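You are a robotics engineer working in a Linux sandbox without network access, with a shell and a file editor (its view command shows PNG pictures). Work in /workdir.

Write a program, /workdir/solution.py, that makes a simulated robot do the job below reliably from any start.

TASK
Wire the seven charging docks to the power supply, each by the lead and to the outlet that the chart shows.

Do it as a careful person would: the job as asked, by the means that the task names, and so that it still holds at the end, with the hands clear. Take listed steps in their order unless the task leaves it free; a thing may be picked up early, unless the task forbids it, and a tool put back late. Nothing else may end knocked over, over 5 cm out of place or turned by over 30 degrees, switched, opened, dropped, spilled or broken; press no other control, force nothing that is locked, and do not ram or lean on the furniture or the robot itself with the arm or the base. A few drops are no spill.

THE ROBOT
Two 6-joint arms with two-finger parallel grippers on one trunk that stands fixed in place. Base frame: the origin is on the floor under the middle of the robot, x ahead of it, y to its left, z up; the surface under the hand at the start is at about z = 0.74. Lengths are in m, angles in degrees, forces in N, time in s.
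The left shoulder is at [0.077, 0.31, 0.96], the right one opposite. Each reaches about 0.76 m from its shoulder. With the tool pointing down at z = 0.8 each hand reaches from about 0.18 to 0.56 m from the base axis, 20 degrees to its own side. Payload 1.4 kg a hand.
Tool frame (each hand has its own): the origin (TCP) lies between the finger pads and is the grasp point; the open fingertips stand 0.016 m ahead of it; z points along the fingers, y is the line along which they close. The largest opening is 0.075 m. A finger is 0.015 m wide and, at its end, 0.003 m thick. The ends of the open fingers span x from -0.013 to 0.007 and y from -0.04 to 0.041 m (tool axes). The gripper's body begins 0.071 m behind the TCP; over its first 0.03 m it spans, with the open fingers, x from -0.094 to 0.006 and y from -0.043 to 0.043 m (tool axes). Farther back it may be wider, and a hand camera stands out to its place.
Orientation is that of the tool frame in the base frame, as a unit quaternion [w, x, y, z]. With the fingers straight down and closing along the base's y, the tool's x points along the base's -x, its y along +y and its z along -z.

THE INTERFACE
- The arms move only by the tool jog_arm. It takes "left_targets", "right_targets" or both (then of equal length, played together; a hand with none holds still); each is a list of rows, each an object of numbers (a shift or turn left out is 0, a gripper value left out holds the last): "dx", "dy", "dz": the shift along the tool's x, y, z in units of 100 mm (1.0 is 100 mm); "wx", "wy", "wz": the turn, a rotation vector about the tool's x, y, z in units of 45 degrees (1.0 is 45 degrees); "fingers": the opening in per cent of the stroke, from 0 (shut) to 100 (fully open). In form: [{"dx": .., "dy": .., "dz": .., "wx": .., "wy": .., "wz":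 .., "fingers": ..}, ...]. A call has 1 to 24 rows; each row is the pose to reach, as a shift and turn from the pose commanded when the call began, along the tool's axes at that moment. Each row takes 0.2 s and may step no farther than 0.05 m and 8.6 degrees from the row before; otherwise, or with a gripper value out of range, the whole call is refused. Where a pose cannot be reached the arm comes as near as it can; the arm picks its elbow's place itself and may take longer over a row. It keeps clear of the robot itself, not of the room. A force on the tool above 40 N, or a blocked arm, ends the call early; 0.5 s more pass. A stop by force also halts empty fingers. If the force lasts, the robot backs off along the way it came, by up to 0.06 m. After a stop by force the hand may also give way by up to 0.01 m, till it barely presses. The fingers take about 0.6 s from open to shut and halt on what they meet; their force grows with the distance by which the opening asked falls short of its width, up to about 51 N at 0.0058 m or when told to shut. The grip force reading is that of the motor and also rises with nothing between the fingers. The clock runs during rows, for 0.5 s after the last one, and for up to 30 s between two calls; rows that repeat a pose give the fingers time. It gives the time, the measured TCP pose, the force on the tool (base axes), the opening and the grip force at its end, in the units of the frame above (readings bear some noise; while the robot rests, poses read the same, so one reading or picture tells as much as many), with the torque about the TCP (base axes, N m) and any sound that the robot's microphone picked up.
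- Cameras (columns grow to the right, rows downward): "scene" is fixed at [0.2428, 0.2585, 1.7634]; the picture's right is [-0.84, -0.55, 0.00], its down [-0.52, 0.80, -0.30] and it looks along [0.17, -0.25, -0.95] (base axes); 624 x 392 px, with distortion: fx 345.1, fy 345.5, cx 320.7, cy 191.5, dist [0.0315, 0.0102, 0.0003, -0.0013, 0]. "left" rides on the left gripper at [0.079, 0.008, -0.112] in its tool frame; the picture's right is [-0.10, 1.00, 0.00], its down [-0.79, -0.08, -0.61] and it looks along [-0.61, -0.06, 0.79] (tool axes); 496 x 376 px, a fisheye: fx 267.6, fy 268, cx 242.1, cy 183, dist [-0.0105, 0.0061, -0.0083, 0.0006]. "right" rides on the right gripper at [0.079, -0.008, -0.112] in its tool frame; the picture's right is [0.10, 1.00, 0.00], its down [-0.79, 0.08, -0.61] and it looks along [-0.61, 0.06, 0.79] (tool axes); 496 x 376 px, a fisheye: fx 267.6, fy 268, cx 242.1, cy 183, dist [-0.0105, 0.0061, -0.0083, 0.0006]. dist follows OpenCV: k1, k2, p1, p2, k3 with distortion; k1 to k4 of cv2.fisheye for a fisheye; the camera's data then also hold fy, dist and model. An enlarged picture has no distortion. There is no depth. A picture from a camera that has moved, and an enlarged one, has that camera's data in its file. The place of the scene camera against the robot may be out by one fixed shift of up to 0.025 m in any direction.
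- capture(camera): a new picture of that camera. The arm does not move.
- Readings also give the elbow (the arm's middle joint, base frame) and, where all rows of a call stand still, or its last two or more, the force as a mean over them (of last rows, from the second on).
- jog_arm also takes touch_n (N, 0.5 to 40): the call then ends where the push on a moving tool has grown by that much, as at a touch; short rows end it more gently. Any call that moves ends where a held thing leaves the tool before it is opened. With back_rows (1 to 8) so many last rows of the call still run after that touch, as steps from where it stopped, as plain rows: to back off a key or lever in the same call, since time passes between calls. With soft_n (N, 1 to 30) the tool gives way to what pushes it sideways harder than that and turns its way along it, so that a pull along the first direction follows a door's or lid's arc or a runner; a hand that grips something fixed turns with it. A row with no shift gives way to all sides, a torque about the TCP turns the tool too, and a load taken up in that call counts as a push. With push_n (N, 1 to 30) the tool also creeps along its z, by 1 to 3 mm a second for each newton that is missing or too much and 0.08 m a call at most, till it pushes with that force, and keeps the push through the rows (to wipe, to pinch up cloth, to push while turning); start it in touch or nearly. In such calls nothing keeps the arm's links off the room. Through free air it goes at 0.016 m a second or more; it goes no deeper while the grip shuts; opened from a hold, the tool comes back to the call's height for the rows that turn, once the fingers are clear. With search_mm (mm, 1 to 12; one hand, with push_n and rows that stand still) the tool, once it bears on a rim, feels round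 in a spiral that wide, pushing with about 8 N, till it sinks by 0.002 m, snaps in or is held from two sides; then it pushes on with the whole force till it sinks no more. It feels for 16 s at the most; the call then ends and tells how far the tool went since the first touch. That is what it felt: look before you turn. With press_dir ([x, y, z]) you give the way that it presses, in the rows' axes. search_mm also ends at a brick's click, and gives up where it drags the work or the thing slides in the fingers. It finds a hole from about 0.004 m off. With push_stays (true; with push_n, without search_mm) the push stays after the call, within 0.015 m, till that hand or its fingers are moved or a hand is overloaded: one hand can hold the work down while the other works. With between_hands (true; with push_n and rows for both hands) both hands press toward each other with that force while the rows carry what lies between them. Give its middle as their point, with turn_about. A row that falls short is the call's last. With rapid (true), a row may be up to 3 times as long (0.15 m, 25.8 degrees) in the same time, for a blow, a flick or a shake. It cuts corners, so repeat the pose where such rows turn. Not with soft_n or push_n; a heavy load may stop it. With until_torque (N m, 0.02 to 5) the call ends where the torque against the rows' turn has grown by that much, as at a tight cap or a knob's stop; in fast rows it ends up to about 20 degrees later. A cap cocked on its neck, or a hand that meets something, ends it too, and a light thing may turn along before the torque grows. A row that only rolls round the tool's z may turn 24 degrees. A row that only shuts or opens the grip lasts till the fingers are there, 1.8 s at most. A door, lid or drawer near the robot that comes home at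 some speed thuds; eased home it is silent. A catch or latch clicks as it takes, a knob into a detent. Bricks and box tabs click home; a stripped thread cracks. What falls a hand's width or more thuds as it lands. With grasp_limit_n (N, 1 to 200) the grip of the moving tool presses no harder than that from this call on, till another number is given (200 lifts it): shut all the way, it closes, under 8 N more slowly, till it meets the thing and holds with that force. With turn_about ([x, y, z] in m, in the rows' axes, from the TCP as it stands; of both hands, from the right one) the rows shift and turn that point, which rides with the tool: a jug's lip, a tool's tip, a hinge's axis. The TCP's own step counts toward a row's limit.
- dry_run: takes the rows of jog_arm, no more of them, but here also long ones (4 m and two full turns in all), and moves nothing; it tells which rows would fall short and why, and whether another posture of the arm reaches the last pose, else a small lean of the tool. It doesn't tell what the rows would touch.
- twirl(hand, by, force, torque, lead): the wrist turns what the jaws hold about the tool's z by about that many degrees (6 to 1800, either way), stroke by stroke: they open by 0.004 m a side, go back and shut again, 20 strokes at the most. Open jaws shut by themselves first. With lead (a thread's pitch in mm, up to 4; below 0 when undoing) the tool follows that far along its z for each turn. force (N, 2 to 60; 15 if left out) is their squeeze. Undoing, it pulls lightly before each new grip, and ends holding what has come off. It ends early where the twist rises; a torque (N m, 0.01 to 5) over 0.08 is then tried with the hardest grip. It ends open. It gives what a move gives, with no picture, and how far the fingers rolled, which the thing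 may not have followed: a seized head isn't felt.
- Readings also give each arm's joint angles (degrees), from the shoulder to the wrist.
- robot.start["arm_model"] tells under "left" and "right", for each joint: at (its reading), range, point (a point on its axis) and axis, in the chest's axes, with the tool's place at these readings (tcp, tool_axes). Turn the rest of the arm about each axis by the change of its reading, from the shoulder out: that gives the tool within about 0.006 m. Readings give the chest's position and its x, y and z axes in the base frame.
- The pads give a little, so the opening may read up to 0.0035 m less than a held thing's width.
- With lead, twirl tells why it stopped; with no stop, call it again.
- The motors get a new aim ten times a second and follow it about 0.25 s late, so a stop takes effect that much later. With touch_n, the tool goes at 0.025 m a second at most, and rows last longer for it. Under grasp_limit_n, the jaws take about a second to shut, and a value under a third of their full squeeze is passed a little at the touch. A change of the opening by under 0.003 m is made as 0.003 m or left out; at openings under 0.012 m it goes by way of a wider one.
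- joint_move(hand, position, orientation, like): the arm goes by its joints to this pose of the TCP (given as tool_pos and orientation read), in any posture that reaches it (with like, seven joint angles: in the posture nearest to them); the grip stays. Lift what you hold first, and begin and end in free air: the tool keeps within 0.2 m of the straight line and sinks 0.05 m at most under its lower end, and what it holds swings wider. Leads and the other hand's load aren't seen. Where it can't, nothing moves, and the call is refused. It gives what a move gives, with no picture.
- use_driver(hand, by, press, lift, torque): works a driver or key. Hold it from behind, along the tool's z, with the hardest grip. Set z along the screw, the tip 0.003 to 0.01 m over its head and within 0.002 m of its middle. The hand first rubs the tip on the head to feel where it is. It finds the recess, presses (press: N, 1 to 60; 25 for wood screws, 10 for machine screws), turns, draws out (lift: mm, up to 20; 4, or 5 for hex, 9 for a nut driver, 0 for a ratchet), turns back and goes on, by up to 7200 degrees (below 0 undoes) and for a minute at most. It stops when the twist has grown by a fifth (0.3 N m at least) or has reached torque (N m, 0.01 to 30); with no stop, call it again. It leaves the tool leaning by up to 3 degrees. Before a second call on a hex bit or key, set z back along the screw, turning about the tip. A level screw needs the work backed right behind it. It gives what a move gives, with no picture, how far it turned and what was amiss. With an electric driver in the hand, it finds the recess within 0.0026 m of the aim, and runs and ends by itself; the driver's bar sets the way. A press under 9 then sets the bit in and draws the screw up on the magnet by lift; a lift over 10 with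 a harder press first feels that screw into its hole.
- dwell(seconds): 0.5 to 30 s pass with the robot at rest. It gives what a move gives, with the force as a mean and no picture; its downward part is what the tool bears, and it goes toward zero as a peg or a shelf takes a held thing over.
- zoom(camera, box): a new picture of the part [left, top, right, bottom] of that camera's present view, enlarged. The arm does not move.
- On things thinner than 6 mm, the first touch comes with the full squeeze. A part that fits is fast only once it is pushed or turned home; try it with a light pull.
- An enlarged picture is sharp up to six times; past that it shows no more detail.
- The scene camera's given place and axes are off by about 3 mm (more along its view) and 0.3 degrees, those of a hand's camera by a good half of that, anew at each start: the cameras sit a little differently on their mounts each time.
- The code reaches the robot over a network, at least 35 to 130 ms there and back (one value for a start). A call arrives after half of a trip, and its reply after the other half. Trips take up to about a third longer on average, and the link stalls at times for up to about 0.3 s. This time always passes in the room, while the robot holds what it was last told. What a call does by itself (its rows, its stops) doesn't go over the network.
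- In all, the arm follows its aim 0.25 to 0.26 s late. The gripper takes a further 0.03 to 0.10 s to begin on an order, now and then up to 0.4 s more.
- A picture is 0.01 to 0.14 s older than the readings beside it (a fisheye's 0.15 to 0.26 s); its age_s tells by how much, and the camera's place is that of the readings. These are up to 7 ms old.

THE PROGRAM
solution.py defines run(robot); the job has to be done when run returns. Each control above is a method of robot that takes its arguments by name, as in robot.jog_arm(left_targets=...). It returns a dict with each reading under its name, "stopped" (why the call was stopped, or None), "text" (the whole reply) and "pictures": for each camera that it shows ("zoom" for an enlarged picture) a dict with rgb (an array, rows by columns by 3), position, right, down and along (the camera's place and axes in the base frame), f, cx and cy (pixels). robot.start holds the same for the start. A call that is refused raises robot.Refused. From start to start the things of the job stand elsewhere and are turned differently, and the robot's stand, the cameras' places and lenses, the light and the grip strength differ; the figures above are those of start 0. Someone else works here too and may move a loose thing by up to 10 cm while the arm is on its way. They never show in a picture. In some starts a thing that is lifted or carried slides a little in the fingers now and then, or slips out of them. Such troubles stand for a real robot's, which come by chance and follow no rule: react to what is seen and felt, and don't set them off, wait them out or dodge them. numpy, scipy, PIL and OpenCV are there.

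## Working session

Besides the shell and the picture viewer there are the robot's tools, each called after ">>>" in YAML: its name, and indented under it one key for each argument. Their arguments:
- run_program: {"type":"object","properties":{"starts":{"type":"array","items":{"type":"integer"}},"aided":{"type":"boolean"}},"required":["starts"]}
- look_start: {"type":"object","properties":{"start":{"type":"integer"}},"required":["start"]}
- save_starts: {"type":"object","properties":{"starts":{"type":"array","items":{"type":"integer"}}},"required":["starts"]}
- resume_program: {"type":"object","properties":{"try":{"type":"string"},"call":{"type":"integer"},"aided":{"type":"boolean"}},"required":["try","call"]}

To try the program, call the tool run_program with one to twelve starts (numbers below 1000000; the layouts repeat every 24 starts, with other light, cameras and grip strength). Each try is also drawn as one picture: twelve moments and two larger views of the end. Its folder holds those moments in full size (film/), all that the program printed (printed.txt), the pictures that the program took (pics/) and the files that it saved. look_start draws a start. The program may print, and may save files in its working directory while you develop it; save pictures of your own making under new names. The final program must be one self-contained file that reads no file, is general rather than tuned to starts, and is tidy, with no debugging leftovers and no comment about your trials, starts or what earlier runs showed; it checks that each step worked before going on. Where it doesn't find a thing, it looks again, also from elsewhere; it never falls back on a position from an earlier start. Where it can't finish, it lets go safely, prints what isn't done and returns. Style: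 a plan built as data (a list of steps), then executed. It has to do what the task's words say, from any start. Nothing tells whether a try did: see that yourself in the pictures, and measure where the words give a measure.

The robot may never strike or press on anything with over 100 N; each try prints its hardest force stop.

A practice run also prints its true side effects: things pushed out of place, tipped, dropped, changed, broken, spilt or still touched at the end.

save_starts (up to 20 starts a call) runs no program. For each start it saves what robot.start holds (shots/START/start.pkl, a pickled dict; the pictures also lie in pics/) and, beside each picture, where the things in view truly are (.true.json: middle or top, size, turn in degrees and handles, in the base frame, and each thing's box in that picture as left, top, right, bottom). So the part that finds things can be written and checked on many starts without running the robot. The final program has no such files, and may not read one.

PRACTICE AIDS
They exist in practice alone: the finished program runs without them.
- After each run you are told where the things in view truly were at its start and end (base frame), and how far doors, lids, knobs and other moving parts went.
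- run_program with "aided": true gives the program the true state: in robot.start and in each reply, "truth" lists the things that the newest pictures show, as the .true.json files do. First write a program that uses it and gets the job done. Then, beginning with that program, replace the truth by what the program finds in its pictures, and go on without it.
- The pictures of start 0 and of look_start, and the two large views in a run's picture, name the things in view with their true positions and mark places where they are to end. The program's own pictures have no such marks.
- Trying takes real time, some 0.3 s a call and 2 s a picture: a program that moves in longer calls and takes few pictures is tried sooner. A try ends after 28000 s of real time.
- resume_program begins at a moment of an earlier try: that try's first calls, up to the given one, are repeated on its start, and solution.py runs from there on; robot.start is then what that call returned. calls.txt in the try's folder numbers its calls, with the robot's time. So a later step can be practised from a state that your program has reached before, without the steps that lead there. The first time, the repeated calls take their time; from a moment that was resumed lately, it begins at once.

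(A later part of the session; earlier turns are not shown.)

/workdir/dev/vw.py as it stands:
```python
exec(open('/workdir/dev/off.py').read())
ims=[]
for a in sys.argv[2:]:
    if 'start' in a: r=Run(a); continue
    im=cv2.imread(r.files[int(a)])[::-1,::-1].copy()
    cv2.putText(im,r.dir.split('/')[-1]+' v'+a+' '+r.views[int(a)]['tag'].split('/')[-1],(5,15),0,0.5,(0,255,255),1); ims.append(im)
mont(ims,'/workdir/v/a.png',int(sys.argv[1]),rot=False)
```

```bash
cd /workdir; for s in 0 13 16 2 21 22 6 7; do echo == $s; grep -h "stop:" runs/014_start$s/printed.txt | sed 's/.*stop: //; s/row [0-9]*//' | cut -c1-110| sort | uniq -c; done; grep -n "push" runs/014_start13/printed.txt | awk -F'[][]' '{split($4,a," "); if (a[1]>25||a[3]>15||a[3]<-15||a[2]>15||a[2]<-15) print}'
```

```text
== 0
      7 stopped in  (left hand): the arm was blocked; the commanded pose is now the measured one
     10 stopped in  (right hand): the arm was blocked; the commanded pose is now the measured one
== 13
      7 stopped in  (left hand): the arm was blocked; the commanded pose is now the measured one
      1 stopped in  (left hand): the held thing left the tool; the commanded pose is now the measured one
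      1 stopped in  (right hand): the arm was blocked (hand on something outside); the commanded pose is now the measu
     65 stopped in  (right hand): the arm was blocked; the commanded pose is now the measured one
      1 stopped in  (right hand): the force on the tool passed its limit at 40 N (the readings are from after the stop
== 16
      2 stopped in  (left hand): the arm was blocked; the commanded pose is now the measured one
     16 stopped in  (right hand): the arm was blocked; the commanded pose is now the measured one
== 2
      3 stopped in  (left hand): the arm was blocked; the commanded pose is now the measured one
     16 stopped in  (right hand): the arm was blocked; the commanded pose is now the measured one
      1 stopped in  (right hand): the held thing left the tool; the commanded pose is now the measured one
== 21
      8 stopped in  (left hand): the arm was blocked; the commanded pose is now the measured one
      6 stopped in  (right hand): the arm was blocked; the commanded pose is now the measured one
== 22
      5 stopped in  (left hand): the arm was blocked; the commanded pose is now the measured one
     15 stopped in  (right hand): the arm was blocked; the commanded pose is now the measured one
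== 6
      4 stopped in  (left hand): the arm was blocked; the commanded pose is now the measured one
     18 stopped in  (right hand): the arm was blocked; the commanded pose is now the measured one
== 7
      9 stopped in  (left hand): the arm was blocked; the commanded pose is now the measured one
     11 stopped in  (right hand): the arm was blocked; the commanded pose is now the measured one
67:[c141 v39]   push (0, 0) [-11.05  -8.83 -15.1 ] 
293:[c534 v117]   push (10, 18, 24, 28, 32, 32) [136.76  45.48 120.71] 
```

```bash
cd /workdir; python3 dev/vw.py 4 014_start2 123 124 75 167 014_start13 94 95 101 102 014_start7 131 132 014_start22 75 82
```

```text
(no output)
```

View /workdir/v/a.png

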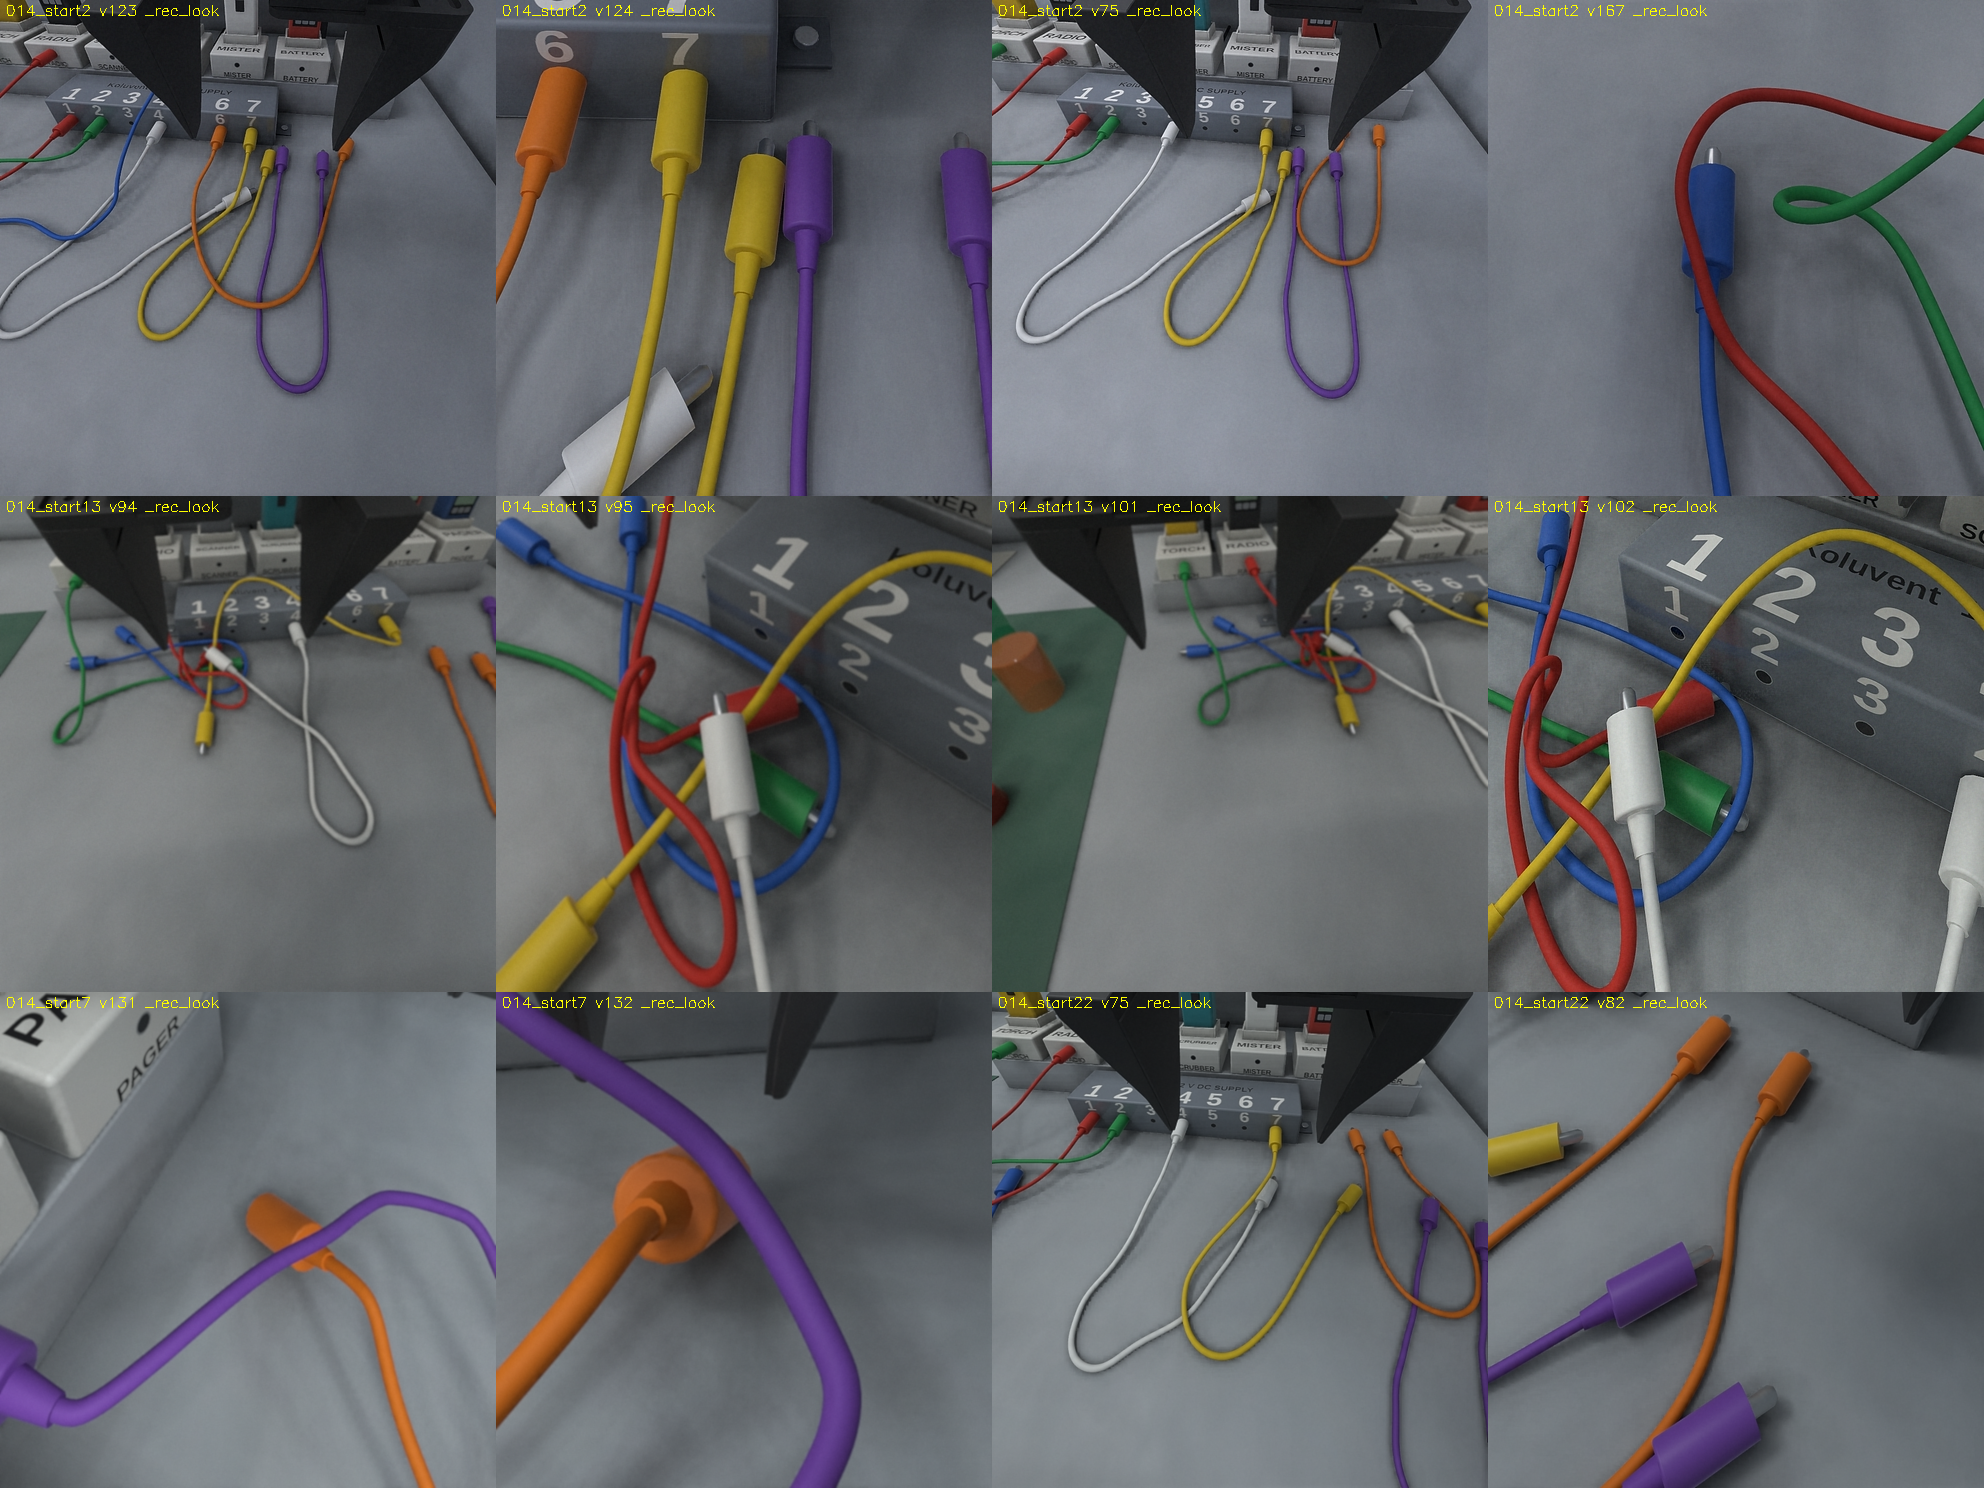

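```bash
cd /workdir; cat > dev/seg.sh <<'P'
#!/bin/bash
# seg.sh run from to : printed lines between view numbers
awk -v a=$2 -v b=$3 '{ if (match($0,/ v-?[0-9]+\]/)) { v=substr($0,RSTART+2,RLENGTH-3)+0; if (v>=a && v<=b) print } }' /workdir/runs/$1/printed.txt | grep -v "stop: stopped in row . (.* hand): the arm was blocked;" | sed 's/  */ /g' | cut -c1-${4:-170}
P
chmod +x dev/seg.sh; dev/seg.sh 014_start21 92 101; echo; dev/seg.sh 014_start7 119 126; echo;  dev/seg.sh 014_start13 80 88
```

```text
[c387 v92] held (12.1 -0.4 -12.9 h-0.0 p3.4) 0.63 expected (12.0 -0.4 -12.9 h-0.3 p3.2) cover 0.00 w 0.0136
[c387 v92] socket True [-0. 0.08 0.15] tip [-10.5 -0.77 1.77] bias [-0.04 -0.1 -0.21 -0.15 0.27 -0.15]
[c389 v92] near [-3.41 0.23 0.09]
[c390 v92] poke [ 4.12 0.76 -3.96]
[c391 v92] push (4, 4) [ 6.8 -0.13 -0.79] 
[c392 v92] push (8, 12, 15, 18, 20, 20) [12.1 0.21 0.04] 
[c394 v92] push (12, 18, 23, 26, 26) [16.32 0.32 0.32] snap
[c398 v92] ===== make_room ('scanner dock',)
[c398 v92] ===== connect ('scanner dock',)
[c402 v93] survey right -119 white(-108.7 -118.0 -19.4 h-36.1 p-3.0)
[c405 v94] choice left (-110.3 -121.8 -16.4 h-37.6 p1.2) hold (17.0 0.0 -15.5 h0.0 p0.0) direct True cover 0.00
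[c407 v95] hover (-111.7 -120.6 -16.9 h-37.7 p0.1) 0.78 (-115.9 -116.5 -13.0 h-38.6 p-2.8) 0.70 (-113.1 -116.4 -4.4 h-35.2 p1.3) 0.35
[c412 v95] down [-0.56 -0.78 1.32]
[c413 v95] grip 0.0136
[c415 v96] held (21.8 -1.3 -14.3 h0.0 p4.6) 0.69 expected (15.3 0.0 -15.7 h0.0 p0.0) cover 0.00 w 0.0136
[c416 v96] carry (-98.4 -119.6 77.6 h-37.0 p3.8) strain 0.7
[c417 v96] carry (-83.2 -75.8 81.2 h-29.2 p2.3) strain 0.2
[c418 v96] carry (-45.8 -18.8 81.6 h-18.7 p1.9) strain 0.2
[c419 v96] carry (-15.1 37.2 79.1 h-9.8 p0.5) strain 0.3
[c420 v96] carry (17.3 88.7 81.6 h0.0 p0.0) strain 0.3
[c421 v96] carry (18.8 90.3 55.9 h0.1 p-0.1) strain 0.3
[c424 v98] held (23.8 -1.3 -14.6 h-0.0 p2.3) 0.72 expected (21.8 -1.3 -14.3 h0.0 p4.6) cover 0.00 w 0.0136
[c426 v99] held (24.8 -1.4 -15.1 h-0.1 p2.5) 0.72 expected (23.8 -1.3 -14.6 h-0.0 p2.3) cover 0.00 w 0.0136
[c426 v99] socket True [0. 0.78 1.2 ] tip [-13.03 -0.11 -2.05] bias [ 0.05 -0.19 -0.15 -0.57 0.5 0.03]
[c430 v99] near [-6.26 -0.21 0.07]
[c431 v99] poke [ 8.84 -1.73 0.07]
[c432 v99] push (4, 4) [10.18 -1.54 5.47] 
[c433 v99] push (0, 0) [ -6.62 2.97 -10.59] 
[c435 v100] held (25.7 -1.4 -15.5 h0.1 p2.8) 0.7 expected (24.8 -1.4 -15.1 h-0.1 p2.5) cover 0.00 w 0.0132
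[c435 v100] socket True [-0. 0.77 0.16] tip [-9.36 -1.09 0.22] bias [-0.03 -0.23 -0.08 -0.3 0.3 -0.07]
[c438 v100] near [-6.06 -0.17 0.35]
[c439 v100] poke [ 8.91 -0.07 0.06]
[c440 v100] push (4, 4) [10.92 -0.14 5.34] 
[c441 v100] push (0, 0) [ -7.5 5.03 -11.53] 
[c443 v101] held (26.6 -1.3 -15.9 h0.2 p2.9) 0.74 expected (25.7 -1.4 -15.5 h0.1 p2.8) cover 0.00 w 0.0132
[c443 v101] socket True [-0. 0.73 3.51] tip [-11.17 0.25 -3.93] bias [-0.01 -0.08 -0.26 0.02 0.41 -0. ]
[c446 v101] near [-3.5 0.49 -0.4 ]
[c447 v101] poke [ 8.59 -2.37 1.49]
[c448 v101] push (4, 4) [11.99 -2.3 7.59] 
[c449 v101] push (0, 0) [-3.67 1.54 -8.91] 

[c544 v119] survey right -168 orange(-100.8 -170.2 -19.4 h-75.7 p4.3)
[c546 v120] choice right (-99.3 -171.5 -18.9 h-72.4 p-0.3) hold (12.0 0.0 -12.0 h0.0 p0.0) direct True cover 0.00
[c548 v121] hover (-98.7 -169.2 -17.7 h-71.5 p0.4) 1.00 (-99.6 -166.8 -15.8 h-71.3 p-1.6) 1.00 (-102.5 -161.9 -9.0 h-72.4 p0.4) 0.31
[c550 v121] down [2.47 0.38 0.8 ]
[c551 v121] grip 0.0133
[c553 v122] held (12.4 -1.1 -12.8 h0.5 p0.5) 0.67 expected (12.0 0.0 -13.0 h0.0 p0.0) cover 0.00 w 0.0133
[c554 v122] carry (-91.8 -169.1 77.6 h-71.4 p0.5) strain 0.9
[c555 v122] carry (-60.6 -202.9 78.3 h-47.6 p0.0) strain 0.4
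[c556 v122] carry (-19.9 -234.9 78.6 h-23.7 p-0.6) strain 0.8
[c557 v122] carry (11.2 -256.4 76.3 h1.4 p-1.6) strain 2.7
[c558 v122] carry (17.3 -262.0 55.9 h1.2 p-0.3) strain 3.4
[c561 v124] held (14.1 -0.8 -13.5 h-0.2 p-0.5) 0.52 expected (12.4 -1.1 -12.8 h0.5 p0.5) cover 0.02 w 0.0133
[c561 v124] socket False [0. 0. 0.] tip [-13.76 7.01 -3.16] bias [-0.9 -0.48 -0.35 -1.46 3.17 -0.78]
[c572 v124] near [-2.69 3.77 -0.58]
[c574 v125] held (15.1 -0.7 -13.9 h-0.6 p-0.1) 0.57 expected (14.1 -0.8 -13.5 h-0.2 p-0.5) cover 0.02 w 0.0133
[c574 v125] socket False [ 0. 0. -1.5] tip [-8.79 2.6 2.49] bias [-1.3 -0.49 -0.64 -2.38 4. -0.94]
[c583 v125] near [-2.35 2.65 -0.01]
[c585 v126] held (15.5 -0.6 -14.2 h-0.5 p0.7) 0.57 expected (15.1 -0.7 -13.9 h-0.6 p-0.1) cover 0.02 w 0.0135
[c585 v126] socket True [ 0. -2.36 3.17] tip [-11.56 3.64 -1.32] bias [-1.24 -0.35 -0.8 -2.03 4. -0.94]
[c596 v126] near [-1.78 4.7 -0.28]

[c343 v80] survey left 90 green(-42.0 86.1 -18.3 h-88.6 p-2.3) blue(-15.5 263.5 -19.0 h77.3 p-7.7) blue(29.1 223.3 -19.0 h38.7 p-7.2) yellow(-138.8 150.1 -20.3 h144.4 p-4
[c343 v80] ===== connect ('scanner dock',)
[c346 v81] survey right -64 white(-51.5 -61.0 -18.6 h-14.8 p-2.4)
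[c349 v82] choice left (-51.8 -67.2 -15.4 h-15.9 p0.3) hold (12.0 0.0 -12.0 h0.0 p0.0) direct True cover 0.00
[c351 v83] hover (-54.3 -65.3 -15.9 h-15.7 p-0.6) 0.96 (-57.4 -64.3 -13.3 h-15.9 p-3.2) 0.96 (-58.6 -64.0 -3.1 h-16.7 p2.4) 0.30
[c357 v83] down [-1.09 1.79 -0.34]
[c358 v83] grip 0.0137
[c360 v84] held (17.4 -0.0 -11.3 h-1.5 p0.9) 0.54 expected (12.6 0.0 -11.5 h0.0 p0.0) cover 0.00 w 0.0135
[c361 v84] carry (-52.7 -59.3 77.6 h-17.2 p-2.1) strain 0.2
[c362 v84] carry (-32.2 -12.3 77.2 h-11.6 p-1.4) strain 0.4
[c363 v84] carry (-8.5 36.9 78.2 h-6.3 p-1.0) strain 0.8
[c364 v84] carry (13.8 81.5 78.3 h-1.1 p-0.7) strain 1.4
[c365 v84] carry (15.8 86.8 57.1 h-0.3 p-0.2) strain 1.9
[c368 v86] held (16.7 0.2 -13.5 h-1.2 p-7.6) 0.7 expected (17.4 -0.0 -11.3 h-1.5 p0.9) cover 0.01 w 0.0135
[c370 v87] held (19.3 0.2 -14.8 h-0.9 p-5.7) 0.78 expected (16.7 0.2 -13.5 h-1.2 p-7.6) cover 0.00 w 0.0135
[c370 v87] socket True [-0. 2.84 1.79] tip [-16.53 -3.14 -6.18] bias [-0.9 -0.29 -0.58 -0.62 2.88 -0.09]
[c379 v87] near [-4.06 -1.47 0.57]
[c380 v87] poke [ 4.75 -3.35 -1.35]
[c381 v87] push (4, 4) [13.71 -9.55 14.28] 
[c382 v87] push (0, 0) [-5.83 3.08 -7.65] 
[c384 v88] held (20.8 0.1 -15.5 h-0.7 p-4.4) 0.78 expected (19.3 0.2 -14.8 h-0.9 p-5.7) cover 0.00 w 0.0135
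[c384 v88] socket False [ 0. 0. -1.5] tip [-8.81 4.5 2.48] bias [-0.93 -0.4 -0.36 0.03 3.44 -0.23]
[c391 v88] near [-4.49 -0.46 -0.03]
[c392 v88] poke [ 3.98 -2.96 -2.18]
[c393 v88] push (4, 4) [11.71 -7.17 9.49] 
[c394 v88] push (0, 0) [-7.26 3.45 -9.41] 
```

```bash
cd /workdir; python3 dev/vw.py 4 014_start21 95 96 99 014_start13 84 014_start7 112 113 119 123 014_start13 20 26 33 42
```

```text
(no output)
```

View /workdir/v/a.png

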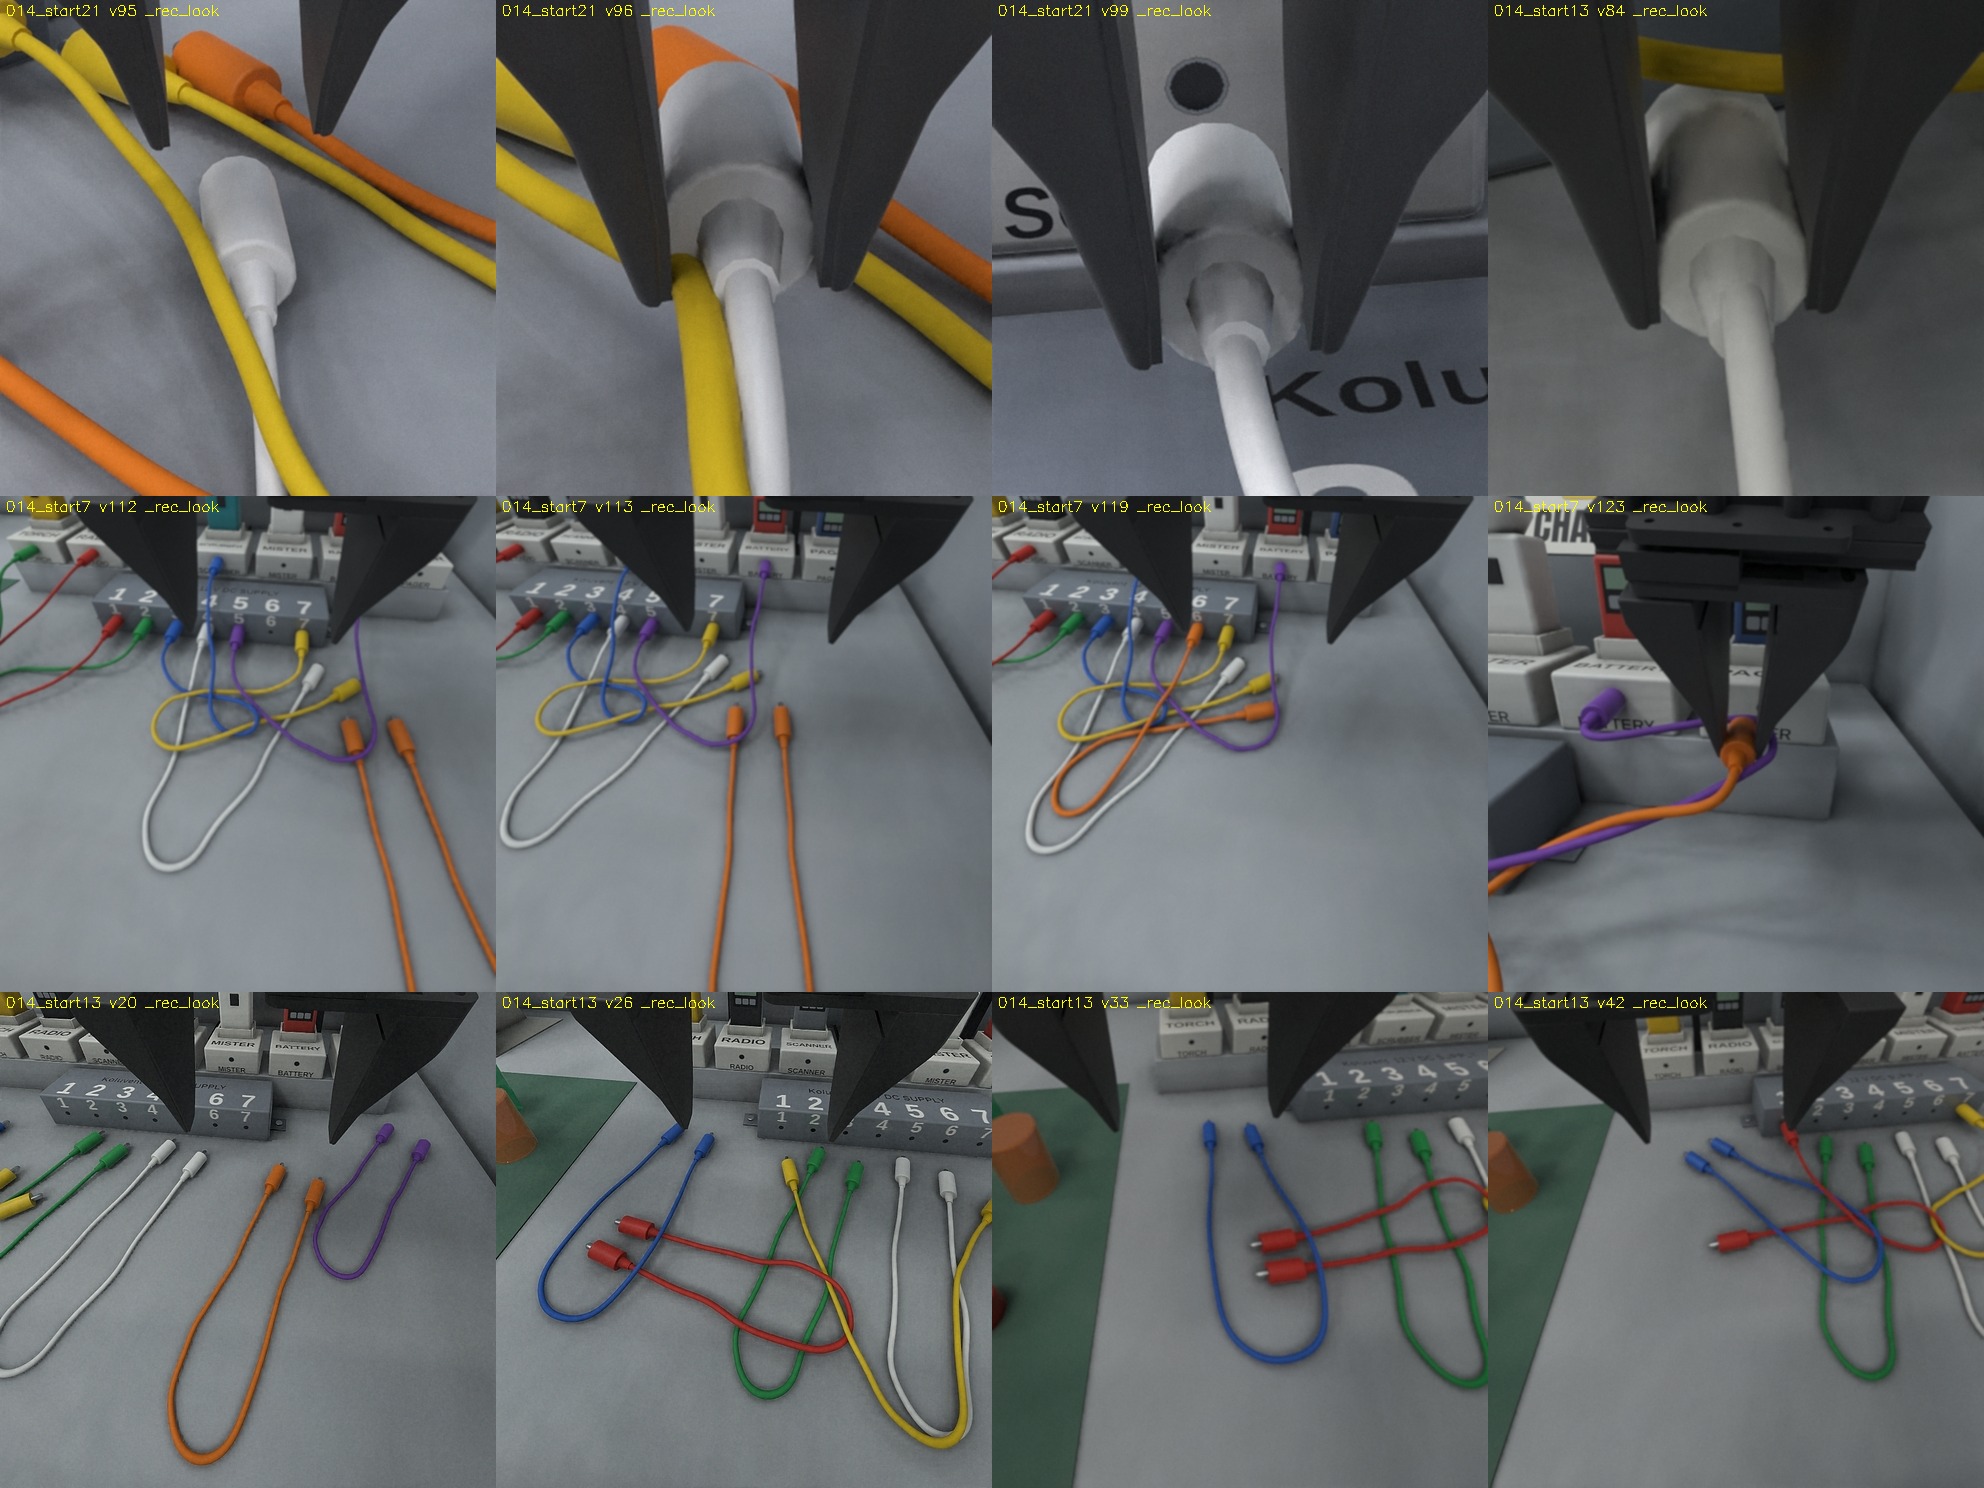

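```bash
cd /workdir; dev/seg.sh 014_start13 109 117 | tail -42; python3 - <<'P'
import re,glob,numpy as np
# statistics of pushes: readings per stage for tries that snapped
rows=[]
for f in sorted(glob.glob('/workdir/runs/014_*/printed.txt')):
    cur=None
    for l in open(f):
        if '=====' in l: step=l.split("=====")[1].strip()
        m=re.search(r'held \((\S+) (\S+) (\S+) h(\S+) p(\S+)\).* w (\S+)',l)
        if m: held=[float(x) for x in m.groups()]
        if '] poke' in l: cur=dict(f=f.split('/')[-2][4:],step=step,held=held,v=[np.array(l.split('[')[-1].strip(' ]\n').split(),float)],snap=False); rows.append(cur)
        m=re.search(r'push \((.*?)\) \[(.*?)\] ?(.*)',l)
        if m and cur: cur['v'].append(np.array(m.group(2).split(),float)); cur['snap']|='snap' in m.group(3)
ok=[r for r in rows if r['snap']]
np.set_printoptions(precision=1,suppress=True,linewidth=200)
print(len(rows),len(ok),np.bincount([len(r['v']) for r in ok]))
for k in range(4):
    a=np.array([r['v'][k] for r in ok if len(r['v'])>k]); print(k,len(a),np.percentile(a,[0,5,50,95,100],axis=0).T)
h=np.array([r['held'] for r in ok]); h[:,5]*=1000; print(np.percentile(h,[0,5,50,95,100],axis=0).T)
for r in rows:
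    if not r['snap']: print(r['f'],r['step'][9:22],np.array(r['held'][:5]),*r['v'][:4])
P
```

```text
[c488 v109] survey right 0 green(-49.4 79.4 -17.5 h22.3 p1.1) white(-28.8 111.2 -16.5 h41.6 p1.1) orange(-59.8 -164.3 -18.9 h-20.5 p-3.2) yellow(-115.3 119.0 -18.7 h176.9
[c488 v109] ===== connect ('scrubber dock',)
[c491 v110] survey left 186 blue(-17.5 259.6 -18.3 h85.8 p-2.8) blue(27.2 222.2 -19.1 h35.7 p-7.5) blue(-9.5 188.5 -18.1 h73.2 p2.0)
[c493 v111] choice left (29.4 222.1 -20.0 h43.1 p-2.2) hold (12.1 0.0 -13.3 h0.0 p-6.0) direct True cover 0.00
[c495 v112] hover (28.8 221.0 -18.3 h42.8 p0.5) 1.00 (26.1 218.7 -16.0 h42.7 p-1.8) 1.00 (20.8 213.9 -11.4 h43.0 p-5.1) 0.65
[c499 v112] down [ 3.17 -1.77 8.26]
[c500 v112] grip 0.0133
[c502 v113] held (11.6 0.2 -20.8 h-1.7 p-5.2) 0.72 expected (9.4 0.0 -21.0 h0.0 p-6.0) cover 0.00 w 0.0133
[c503 v113] carry (29.8 223.7 78.4 h41.2 p0.2) strain 0.3
[c504 v113] carry (27.0 161.3 82.1 h30.8 p0.1) strain 0.1
[c505 v113] carry (25.2 110.2 81.1 h20.6 p0.2) strain 0.3
[c506 v113] carry (18.4 59.2 79.9 h10.4 p-0.4) strain 0.4
[c507 v113] carry (17.5 0.5 80.3 h0.1 p-0.2) strain 0.9
[c508 v113] carry (17.5 -0.2 54.6 h-0.2 p-0.3) strain 0.7
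[c511 v115] held (12.7 0.2 -20.0 h-1.5 p-3.9) 0.8 expected (11.6 0.2 -20.8 h-1.7 p-5.2) cover 0.01 w 0.0133
[c511 v115] socket True [ 0. -0.23 1.57] tip [-12.58 0.06 -2.12] bias [-0.02 0. -0.16 -0.35 -0.04 0.27]
[c519 v115] near [ 0.69 -1.42 0.72]
[c520 v115] poke [ 6.93 -1.62 -0.08]
[c521 v115] push (4, 4) [16.5 -6.17 12.15] 
[c522 v115] push (0, 0) [ -9.98 5.98 -13.76] 
[c524 v116] held (11.6 0.5 -19.6 h0.1 p-6.7) 0.78 expected (12.7 0.2 -20.0 h-1.5 p-3.9) cover 0.01 w 0.0131
[c526 v117] held (11.0 0.5 -19.3 h0.1 p-6.8) 0.76 expected (11.6 0.5 -19.6 h0.1 p-6.7) cover 0.01 w 0.0131
[c526 v117] socket True [-0. -0.09 -0.16] tip [-14.01 -2.21 -1.33] bias [-0.02 -0.3 0.35 -0.52 0.3 0.06]
[c529 v117] near [-4.29 -0.53 0.32]
[c530 v117] poke [ 5.77 -0.71 0.07]
[c531 v117] push (4, 4) [7.58 0.54 1.64] 
[c532 v117] push (8, 12, 15, 18, 20, 20) [17.18 5.7 7.8 ] 
[c533 v117] push (0, 0) [ 5.94 -4.32 5.61] 
[c534 v117] stop: stopped in row 7 (left hand): the held thing left the tool; the commanded pose is now the measured one
[c534 v117] push (10, 18, 24, 28, 32, 32) [136.76 45.48 120.71] 
[c537 v117] ===== make_room ('outlet 6',)
[c537 v117] ===== connect ('outlet 6',)
154 102 [ 0  0  0 43 54  0  5]
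0 102 [[ 2.9  3.2  4.5  6.7  7.8]
 [-3.1 -1.5  0.   2.1  2.9]
 [-5.6 -3.9 -0.9  0.3  1. ]]
1 102 [[ 4.5  5.3  6.6  8.4  9.5]
 [-2.9 -1.3  0.1  1.4  2.4]
 [-1.5 -1.1  0.4  1.5  2.2]]
2 102 [[  6.4   9.7  13.5  20.8 127.3]
 [ -6.7  -2.4  -0.    3.    6. ]
 [ -1.8  -0.3   0.9   4.2 144.8]]
3 59 [[10.4 13.  16.3 18.1 21.2]
 [-3.6 -0.9  0.1  1.1  2.4]
 [-0.4  0.3  1.3  2.7  4.5]]
[[  6.    7.7  11.8  16.9  22.4]
 [ -1.5  -1.3  -0.2   2.4   2.7]
 [-20.6 -17.2 -13.2 -11.   -9.9]
 [ -1.3  -0.8   0.    1.1   2.6]
 [-14.6  -0.8   1.8   3.4   4.1]
 [ 12.5  13.2  13.4  13.5  13.7]]
start0 'pager dock', [ 18.8   1.7 -15.9  -0.    3.4] [7.4 0.2 1.1] [8.3 0.7 3.6] [12.8 -0.6  6.9] [-3.3  0.8 -3. ]
start13 'outlet 1',) [ 20.9   2.9 -16.8   1.7   3.7] [ 5.6 -1.1 -0.3] [ 9.8 -1.6  4.7] [-11.1  -8.8 -15.1]
start13 'outlet 1',) [ 21.4   2.9 -17.2   1.5   3.9] [ 7.4 -1.3 -0.3] [10.9 -0.3  2.1] [20.4  0.6  3. ] [9.2 2.7 2.6]
start13 'scanner dock [ 19.3   0.2 -14.8  -0.9  -5.7] [ 4.8 -3.4 -1.4] [13.7 -9.6 14.3] [-5.8  3.1 -7.7]
start13 'scanner dock [ 20.8   0.1 -15.5  -0.7  -4.4] [ 4.  -3.  -2.2] [11.7 -7.2  9.5] [-7.3  3.5 -9.4]
start13 'scanner dock [ 21.7  -0.  -16.1  -0.4  -4.8] [ 3.8 -3.2 -2.3] [12.9 -8.1  8.8] [-4.5  2.  -9.3]
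start13 'scanner dock [ 22.2  -0.  -16.3  -0.3  -4.5] [ 4.8 -3.6 -1.9] [13.6 -8.7 10.6] [-4.1  1.1 -7.4]
start13 'scanner dock [ 22.8  -0.1 -16.6  -0.3  -3.8] [ 5.7 -3.8 -0.5] [13.7 -7.7  5.4] [-5.7  2.3 -7.9]
start13 'scanner dock [ 22.7  -0.1 -16.7  -0.3  -4.4] [ 5.5 -4.3 -1.7] [14.2 -8.8  5. ] [-5.3  1.6 -8.9]
start13 'scrubber doc [ 12.7   0.2 -20.   -1.5  -3.9] [ 6.9 -1.6 -0.1] [16.5 -6.2 12.2] [-10.    6.  -13.8]
start13 'scrubber doc [ 11.    0.5 -19.3   0.1  -6.8] [ 5.8 -0.7  0.1] [7.6 0.5 1.6] [17.2  5.7  7.8] [ 5.9 -4.3  5.6]
start13 'outlet 5',) [ 12.8   2.2 -12.6  -0.5   2.4] [ 2.9 -1.3 -2.8] [5.8 0.1 0.2] [10.4 -0.3  0.7] [11.3 -0.2  0.9]
start13 'outlet 5',) [ 12.8   2.1 -12.6  -0.1   2.7] [ 3.  -0.  -2.6] [6.5 1.  1.1] [10.1  0.6  1.4] [11.7  0.6  2.4]
start13 'outlet 5',) [ 12.7   2.2 -12.5   0.2   3.7] [ 4.2 -0.1 -1.6] [ 5.6  0.1 -0.9] [ 9.5  0.  -0.4] [ 9.5  0.  -0.3]
start13 'outlet 5',) [ 12.6   2.2 -12.5   0.2   3.6] [ 4.3  0.7 -1.9] [ 6.1 -1.6  0. ] [10.2 -2.   0.9] [10.4 -2.   0.9]
start13 'outlet 5',) [ 12.6   2.2 -12.5   0.1   3.2] [ 4.3  1.9 -0.5] [5.5 2.4 0.5] [10.1  1.7  0.8] [11.2  1.9  1.4]
start13 'outlet 5',) [ 12.7   2.2 -12.6   0.1   3.3] [ 4.9  0.6 -0.6] [6.  0.7 0. ] [10.4  0.1  3.1] [12.1  0.4  4.3]
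start13 'outlet 5',) [ 13.6   2.3 -12.    0.3   2.9] [ 4.9  0.4 -1. ] [ 6.   0.4 -0. ] [11.3 -0.   0.5] [11.   0.2  0.4]
start13 'outlet 5',) [ 13.6   2.2 -12.    0.3   2.7] [ 4.5 -0.5 -1.9] [7.1 0.2 0.9] [11.  -0.2  2.1] [11.4 -0.1  1.9]
start13 'outlet 5',) [ 13.7   2.2 -12.    0.2   4. ] [ 5.4 -0.2 -0.2] [ 6.3 -0.1  1.3] [ 6.2 -0.4  2.2] [ 6.6 -0.9  2.5]
start13 'outlet 5',) [ 13.8   2.2 -12.    0.2   4. ] [ 5.3 -1.8 -0.6] [ 7.  -1.5  0. ] [10.  -1.6 -0.1] [11.7 -1.8  1.2]
start13 'outlet 5',) [ 13.8   2.2 -12.1   0.2   3.6] [ 5.  -0.7 -1.4] [6.9 0.7 0.5] [11.3  1.6 -0. ] [11.2  1.9 -0. ]
start13 'outlet 5',) [ 13.9   2.2 -12.2   0.2   2.8] [ 5.7 -0.2 -0.4] [7.5 0.3 0.6] [11.1  0.7  2.8] [11.2  0.7  2.6]
start13 'outlet 5',) [  8.    2.2 -18.3   1.4   0.5] [ 3.2  0.3 -1.2] [ 4.8  0.4 -0.6] [-5.  -0.3 -1.6]
start13 'outlet 5',) [ 12.    2.3 -11.9   0.5  -0.6] [ 4.8  0.2 -0.8] [6.7 0.2 0.2] [10.6  0.1  0.8] [12.9 -0.2  2.2]
start13 'outlet 5',) [ 11.4   2.2 -11.6   0.3  -1. ] [ 4.6 -0.5 -0.8] [ 5.9 -0.8 -0.5] [10.6 -0.   2.5] [11.7  0.1  3. ]
start13 'outlet 5',) [ 11.    2.2 -11.3   0.3  -0.4] [ 3.8  0.1 -1.2] [ 5.7  0.2 -0.9] [ 9.1 -0.3 -0.6] [10.5 -0.2  0.2]
start13 'outlet 5',) [ 10.9   2.2 -11.3   0.2  -0.6] [ 4.1  0.5 -1.4] [ 6.  -1.6  0.4] [10.1 -2.1  0.9] [10.5 -2.2  1. ]
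start13 'outlet 5',) [ 10.8   2.1 -11.2   0.2  -0.7] [ 3.8 -1.4 -1.2] [ 4.9 -1.3 -1.1] [ 4.5 -2.  -0.8] [ 5.4 -2.1 -0.1]
start13 'outlet 5',) [ 10.8   2.2 -11.2   0.2  -0.7] [ 3.9  0.2 -0.5] [ 4.9 -0.3  0.1] [ 5.4 -0.6  1.1] [10.1 -0.2  3.4]
start13 'outlet 5',) [ 10.8   2.2 -12.1   0.6   1.5] [ 4.5 -1.7 -1.1] [5.7 0.1 0.1] [ 8.5 -0.2  0.6] [ 9.1 -0.   0.5]
start13 'outlet 5',) [ 10.6   2.2 -12.    0.4   1.4] [4.2 0.1 0.6] [ 5.9 -0.1  1.4] [ 8.7 -0.4  1.9] [ 9.8 -0.5  2.6]
start13 'outlet 5',) [ 10.5   2.2 -11.9   0.3   1.5] [ 4.   0.2 -1.4] [ 5.   0.  -0.9] [ 8.5 -0.   0. ] [10.1  0.1  0.7]
start13 'outlet 5',) [ 10.5   2.2 -11.9   0.2   1.4] [ 4.1  0.4 -2. ] [ 5.4 -1.4  0.3] [ 8.4 -2.1  0.6] [10.3 -2.1  1.9]
start13 'outlet 5',) [ 10.4   2.2 -11.9   0.2   1.3] [ 4.3  1.9 -0.1] [6.2 2.1 0.5] [8.5 2.1 0.7] [11.   1.7  2.2]
start13 'outlet 5',) [ 10.4   2.2 -11.9   0.2   1.2] [ 3.4 -0.  -2.2] [ 5.  -0.1 -1.3] [ 5.6 -0.8 -0.3] [ 5.7 -0.8 -0.2]
start13 'outlet 2',) [ 21.    0.1 -16.3   0.7   2.2] [ 8.5 -3.1  1.6] [10.4 -2.1  6. ] [-4.5  0.7 -7.1]
start13 'outlet 2',) [ 21.9   0.  -16.8   0.7   3. ] [ 7.1 -0.9  0.4] [11.6 -0.   2.9] [11.4 -0.4  2.7] [16.7  0.3  3.1]
start13 'outlet 2',) [ 22.8  -0.1 -18.1   0.6  -0.1] [ 7.8 -2.9  2. ] [12.3 -3.4  7.5] [-2.7 -0.6 -4.6]
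start13 'outlet 2',) [ 23.2  -0.2 -18.3   0.5   0.2] [ 7.3 -1.9  1.4] [12.6 -0.1  3.5] [12.4 -0.7  3.2] [14.1 -0.4  4.8]
start13 'outlet 2',) [ 23.5  -0.2 -18.6   0.5  -0. ] [ 7.  -1.7  1.7] [12.8 -0.6  4.9] [-8.2  2.4 -7. ]
start13 'outlet 2',) [ 23.8  -0.2 -18.7   0.5   0. ] [ 6.7 -1.5  1.2] [12.9 -2.4  5.2] [-8.6  1.5 -9.5]
start16 'pager dock', [ 11.8  -0.4 -14.5  -0.1   0.7] [ 6.  -0.7  1.5] [ 7.1 -0.8  2.9] [12.  -0.4  5.4] [-7.  -1.  -1.9]
start2 'mister dock' [ 12.3  -1.  -19.6   0.8   0.3] [ 3.5  0.5 -0.9] [5.  0.1 0.3] [10.1  0.4  4. ] [10.9  0.4  4.4]
start21 'scanner dock [ 24.8  -1.4 -15.1  -0.1   2.5] [ 8.8 -1.7  0.1] [10.2 -1.5  5.5] [ -6.6   3.  -10.6]
start21 'scanner dock [ 25.7  -1.4 -15.5   0.1   2.8] [ 8.9 -0.1  0.1] [10.9 -0.1  5.3] [ -7.5   5.  -11.5]
start21 'scanner dock [ 26.6  -1.3 -15.9   0.2   2.9] [ 8.6 -2.4  1.5] [12.  -2.3  7.6] [-3.7  1.5 -8.9]
start21 'scanner dock [ 27.6  -1.3 -16.3   0.2   2.7] [ 6.1 -1.3 -0.6] [12.8 -1.6  7.1] [ -7.1   4.2 -11.4]
start21 'scanner dock [ 28.   -1.4 -16.7   0.1   3.6] [ 8.  -0.   0.9] [13.3  1.8  8.4] [ -5.2   6.8 -10.2]
start21 'scanner dock [ 28.7  -1.3 -17.    0.6   4.2] [ 8.6 -0.6  1.7] [13.7 -1.3  4.4] [18.9  0.9  7.1] [-4.8  4.3 -5.5]
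start6 'outlet 6',) [ 14.5  -1.5 -16.   -0.1   1.9] [ 3.6 -1.2  0. ] [ 5.7 -1.9  1.9] [10.1 -1.2  3.9] [10.9 -1.4  4.7]
start7 'pager dock', [ 16.9  -0.5 -14.9  -0.5   1.8] [ 2.7  0.9 -1.6] [11.3  3.7  4.8] [-7.9 -1.  -3.6]
```

```bash
cd /workdir; python3 dev/vw.py 4 014_start13 149 150 160 207 014_start0 83 84 91 92 014_start6 116 117 119 120
```

```text
(no output)
```

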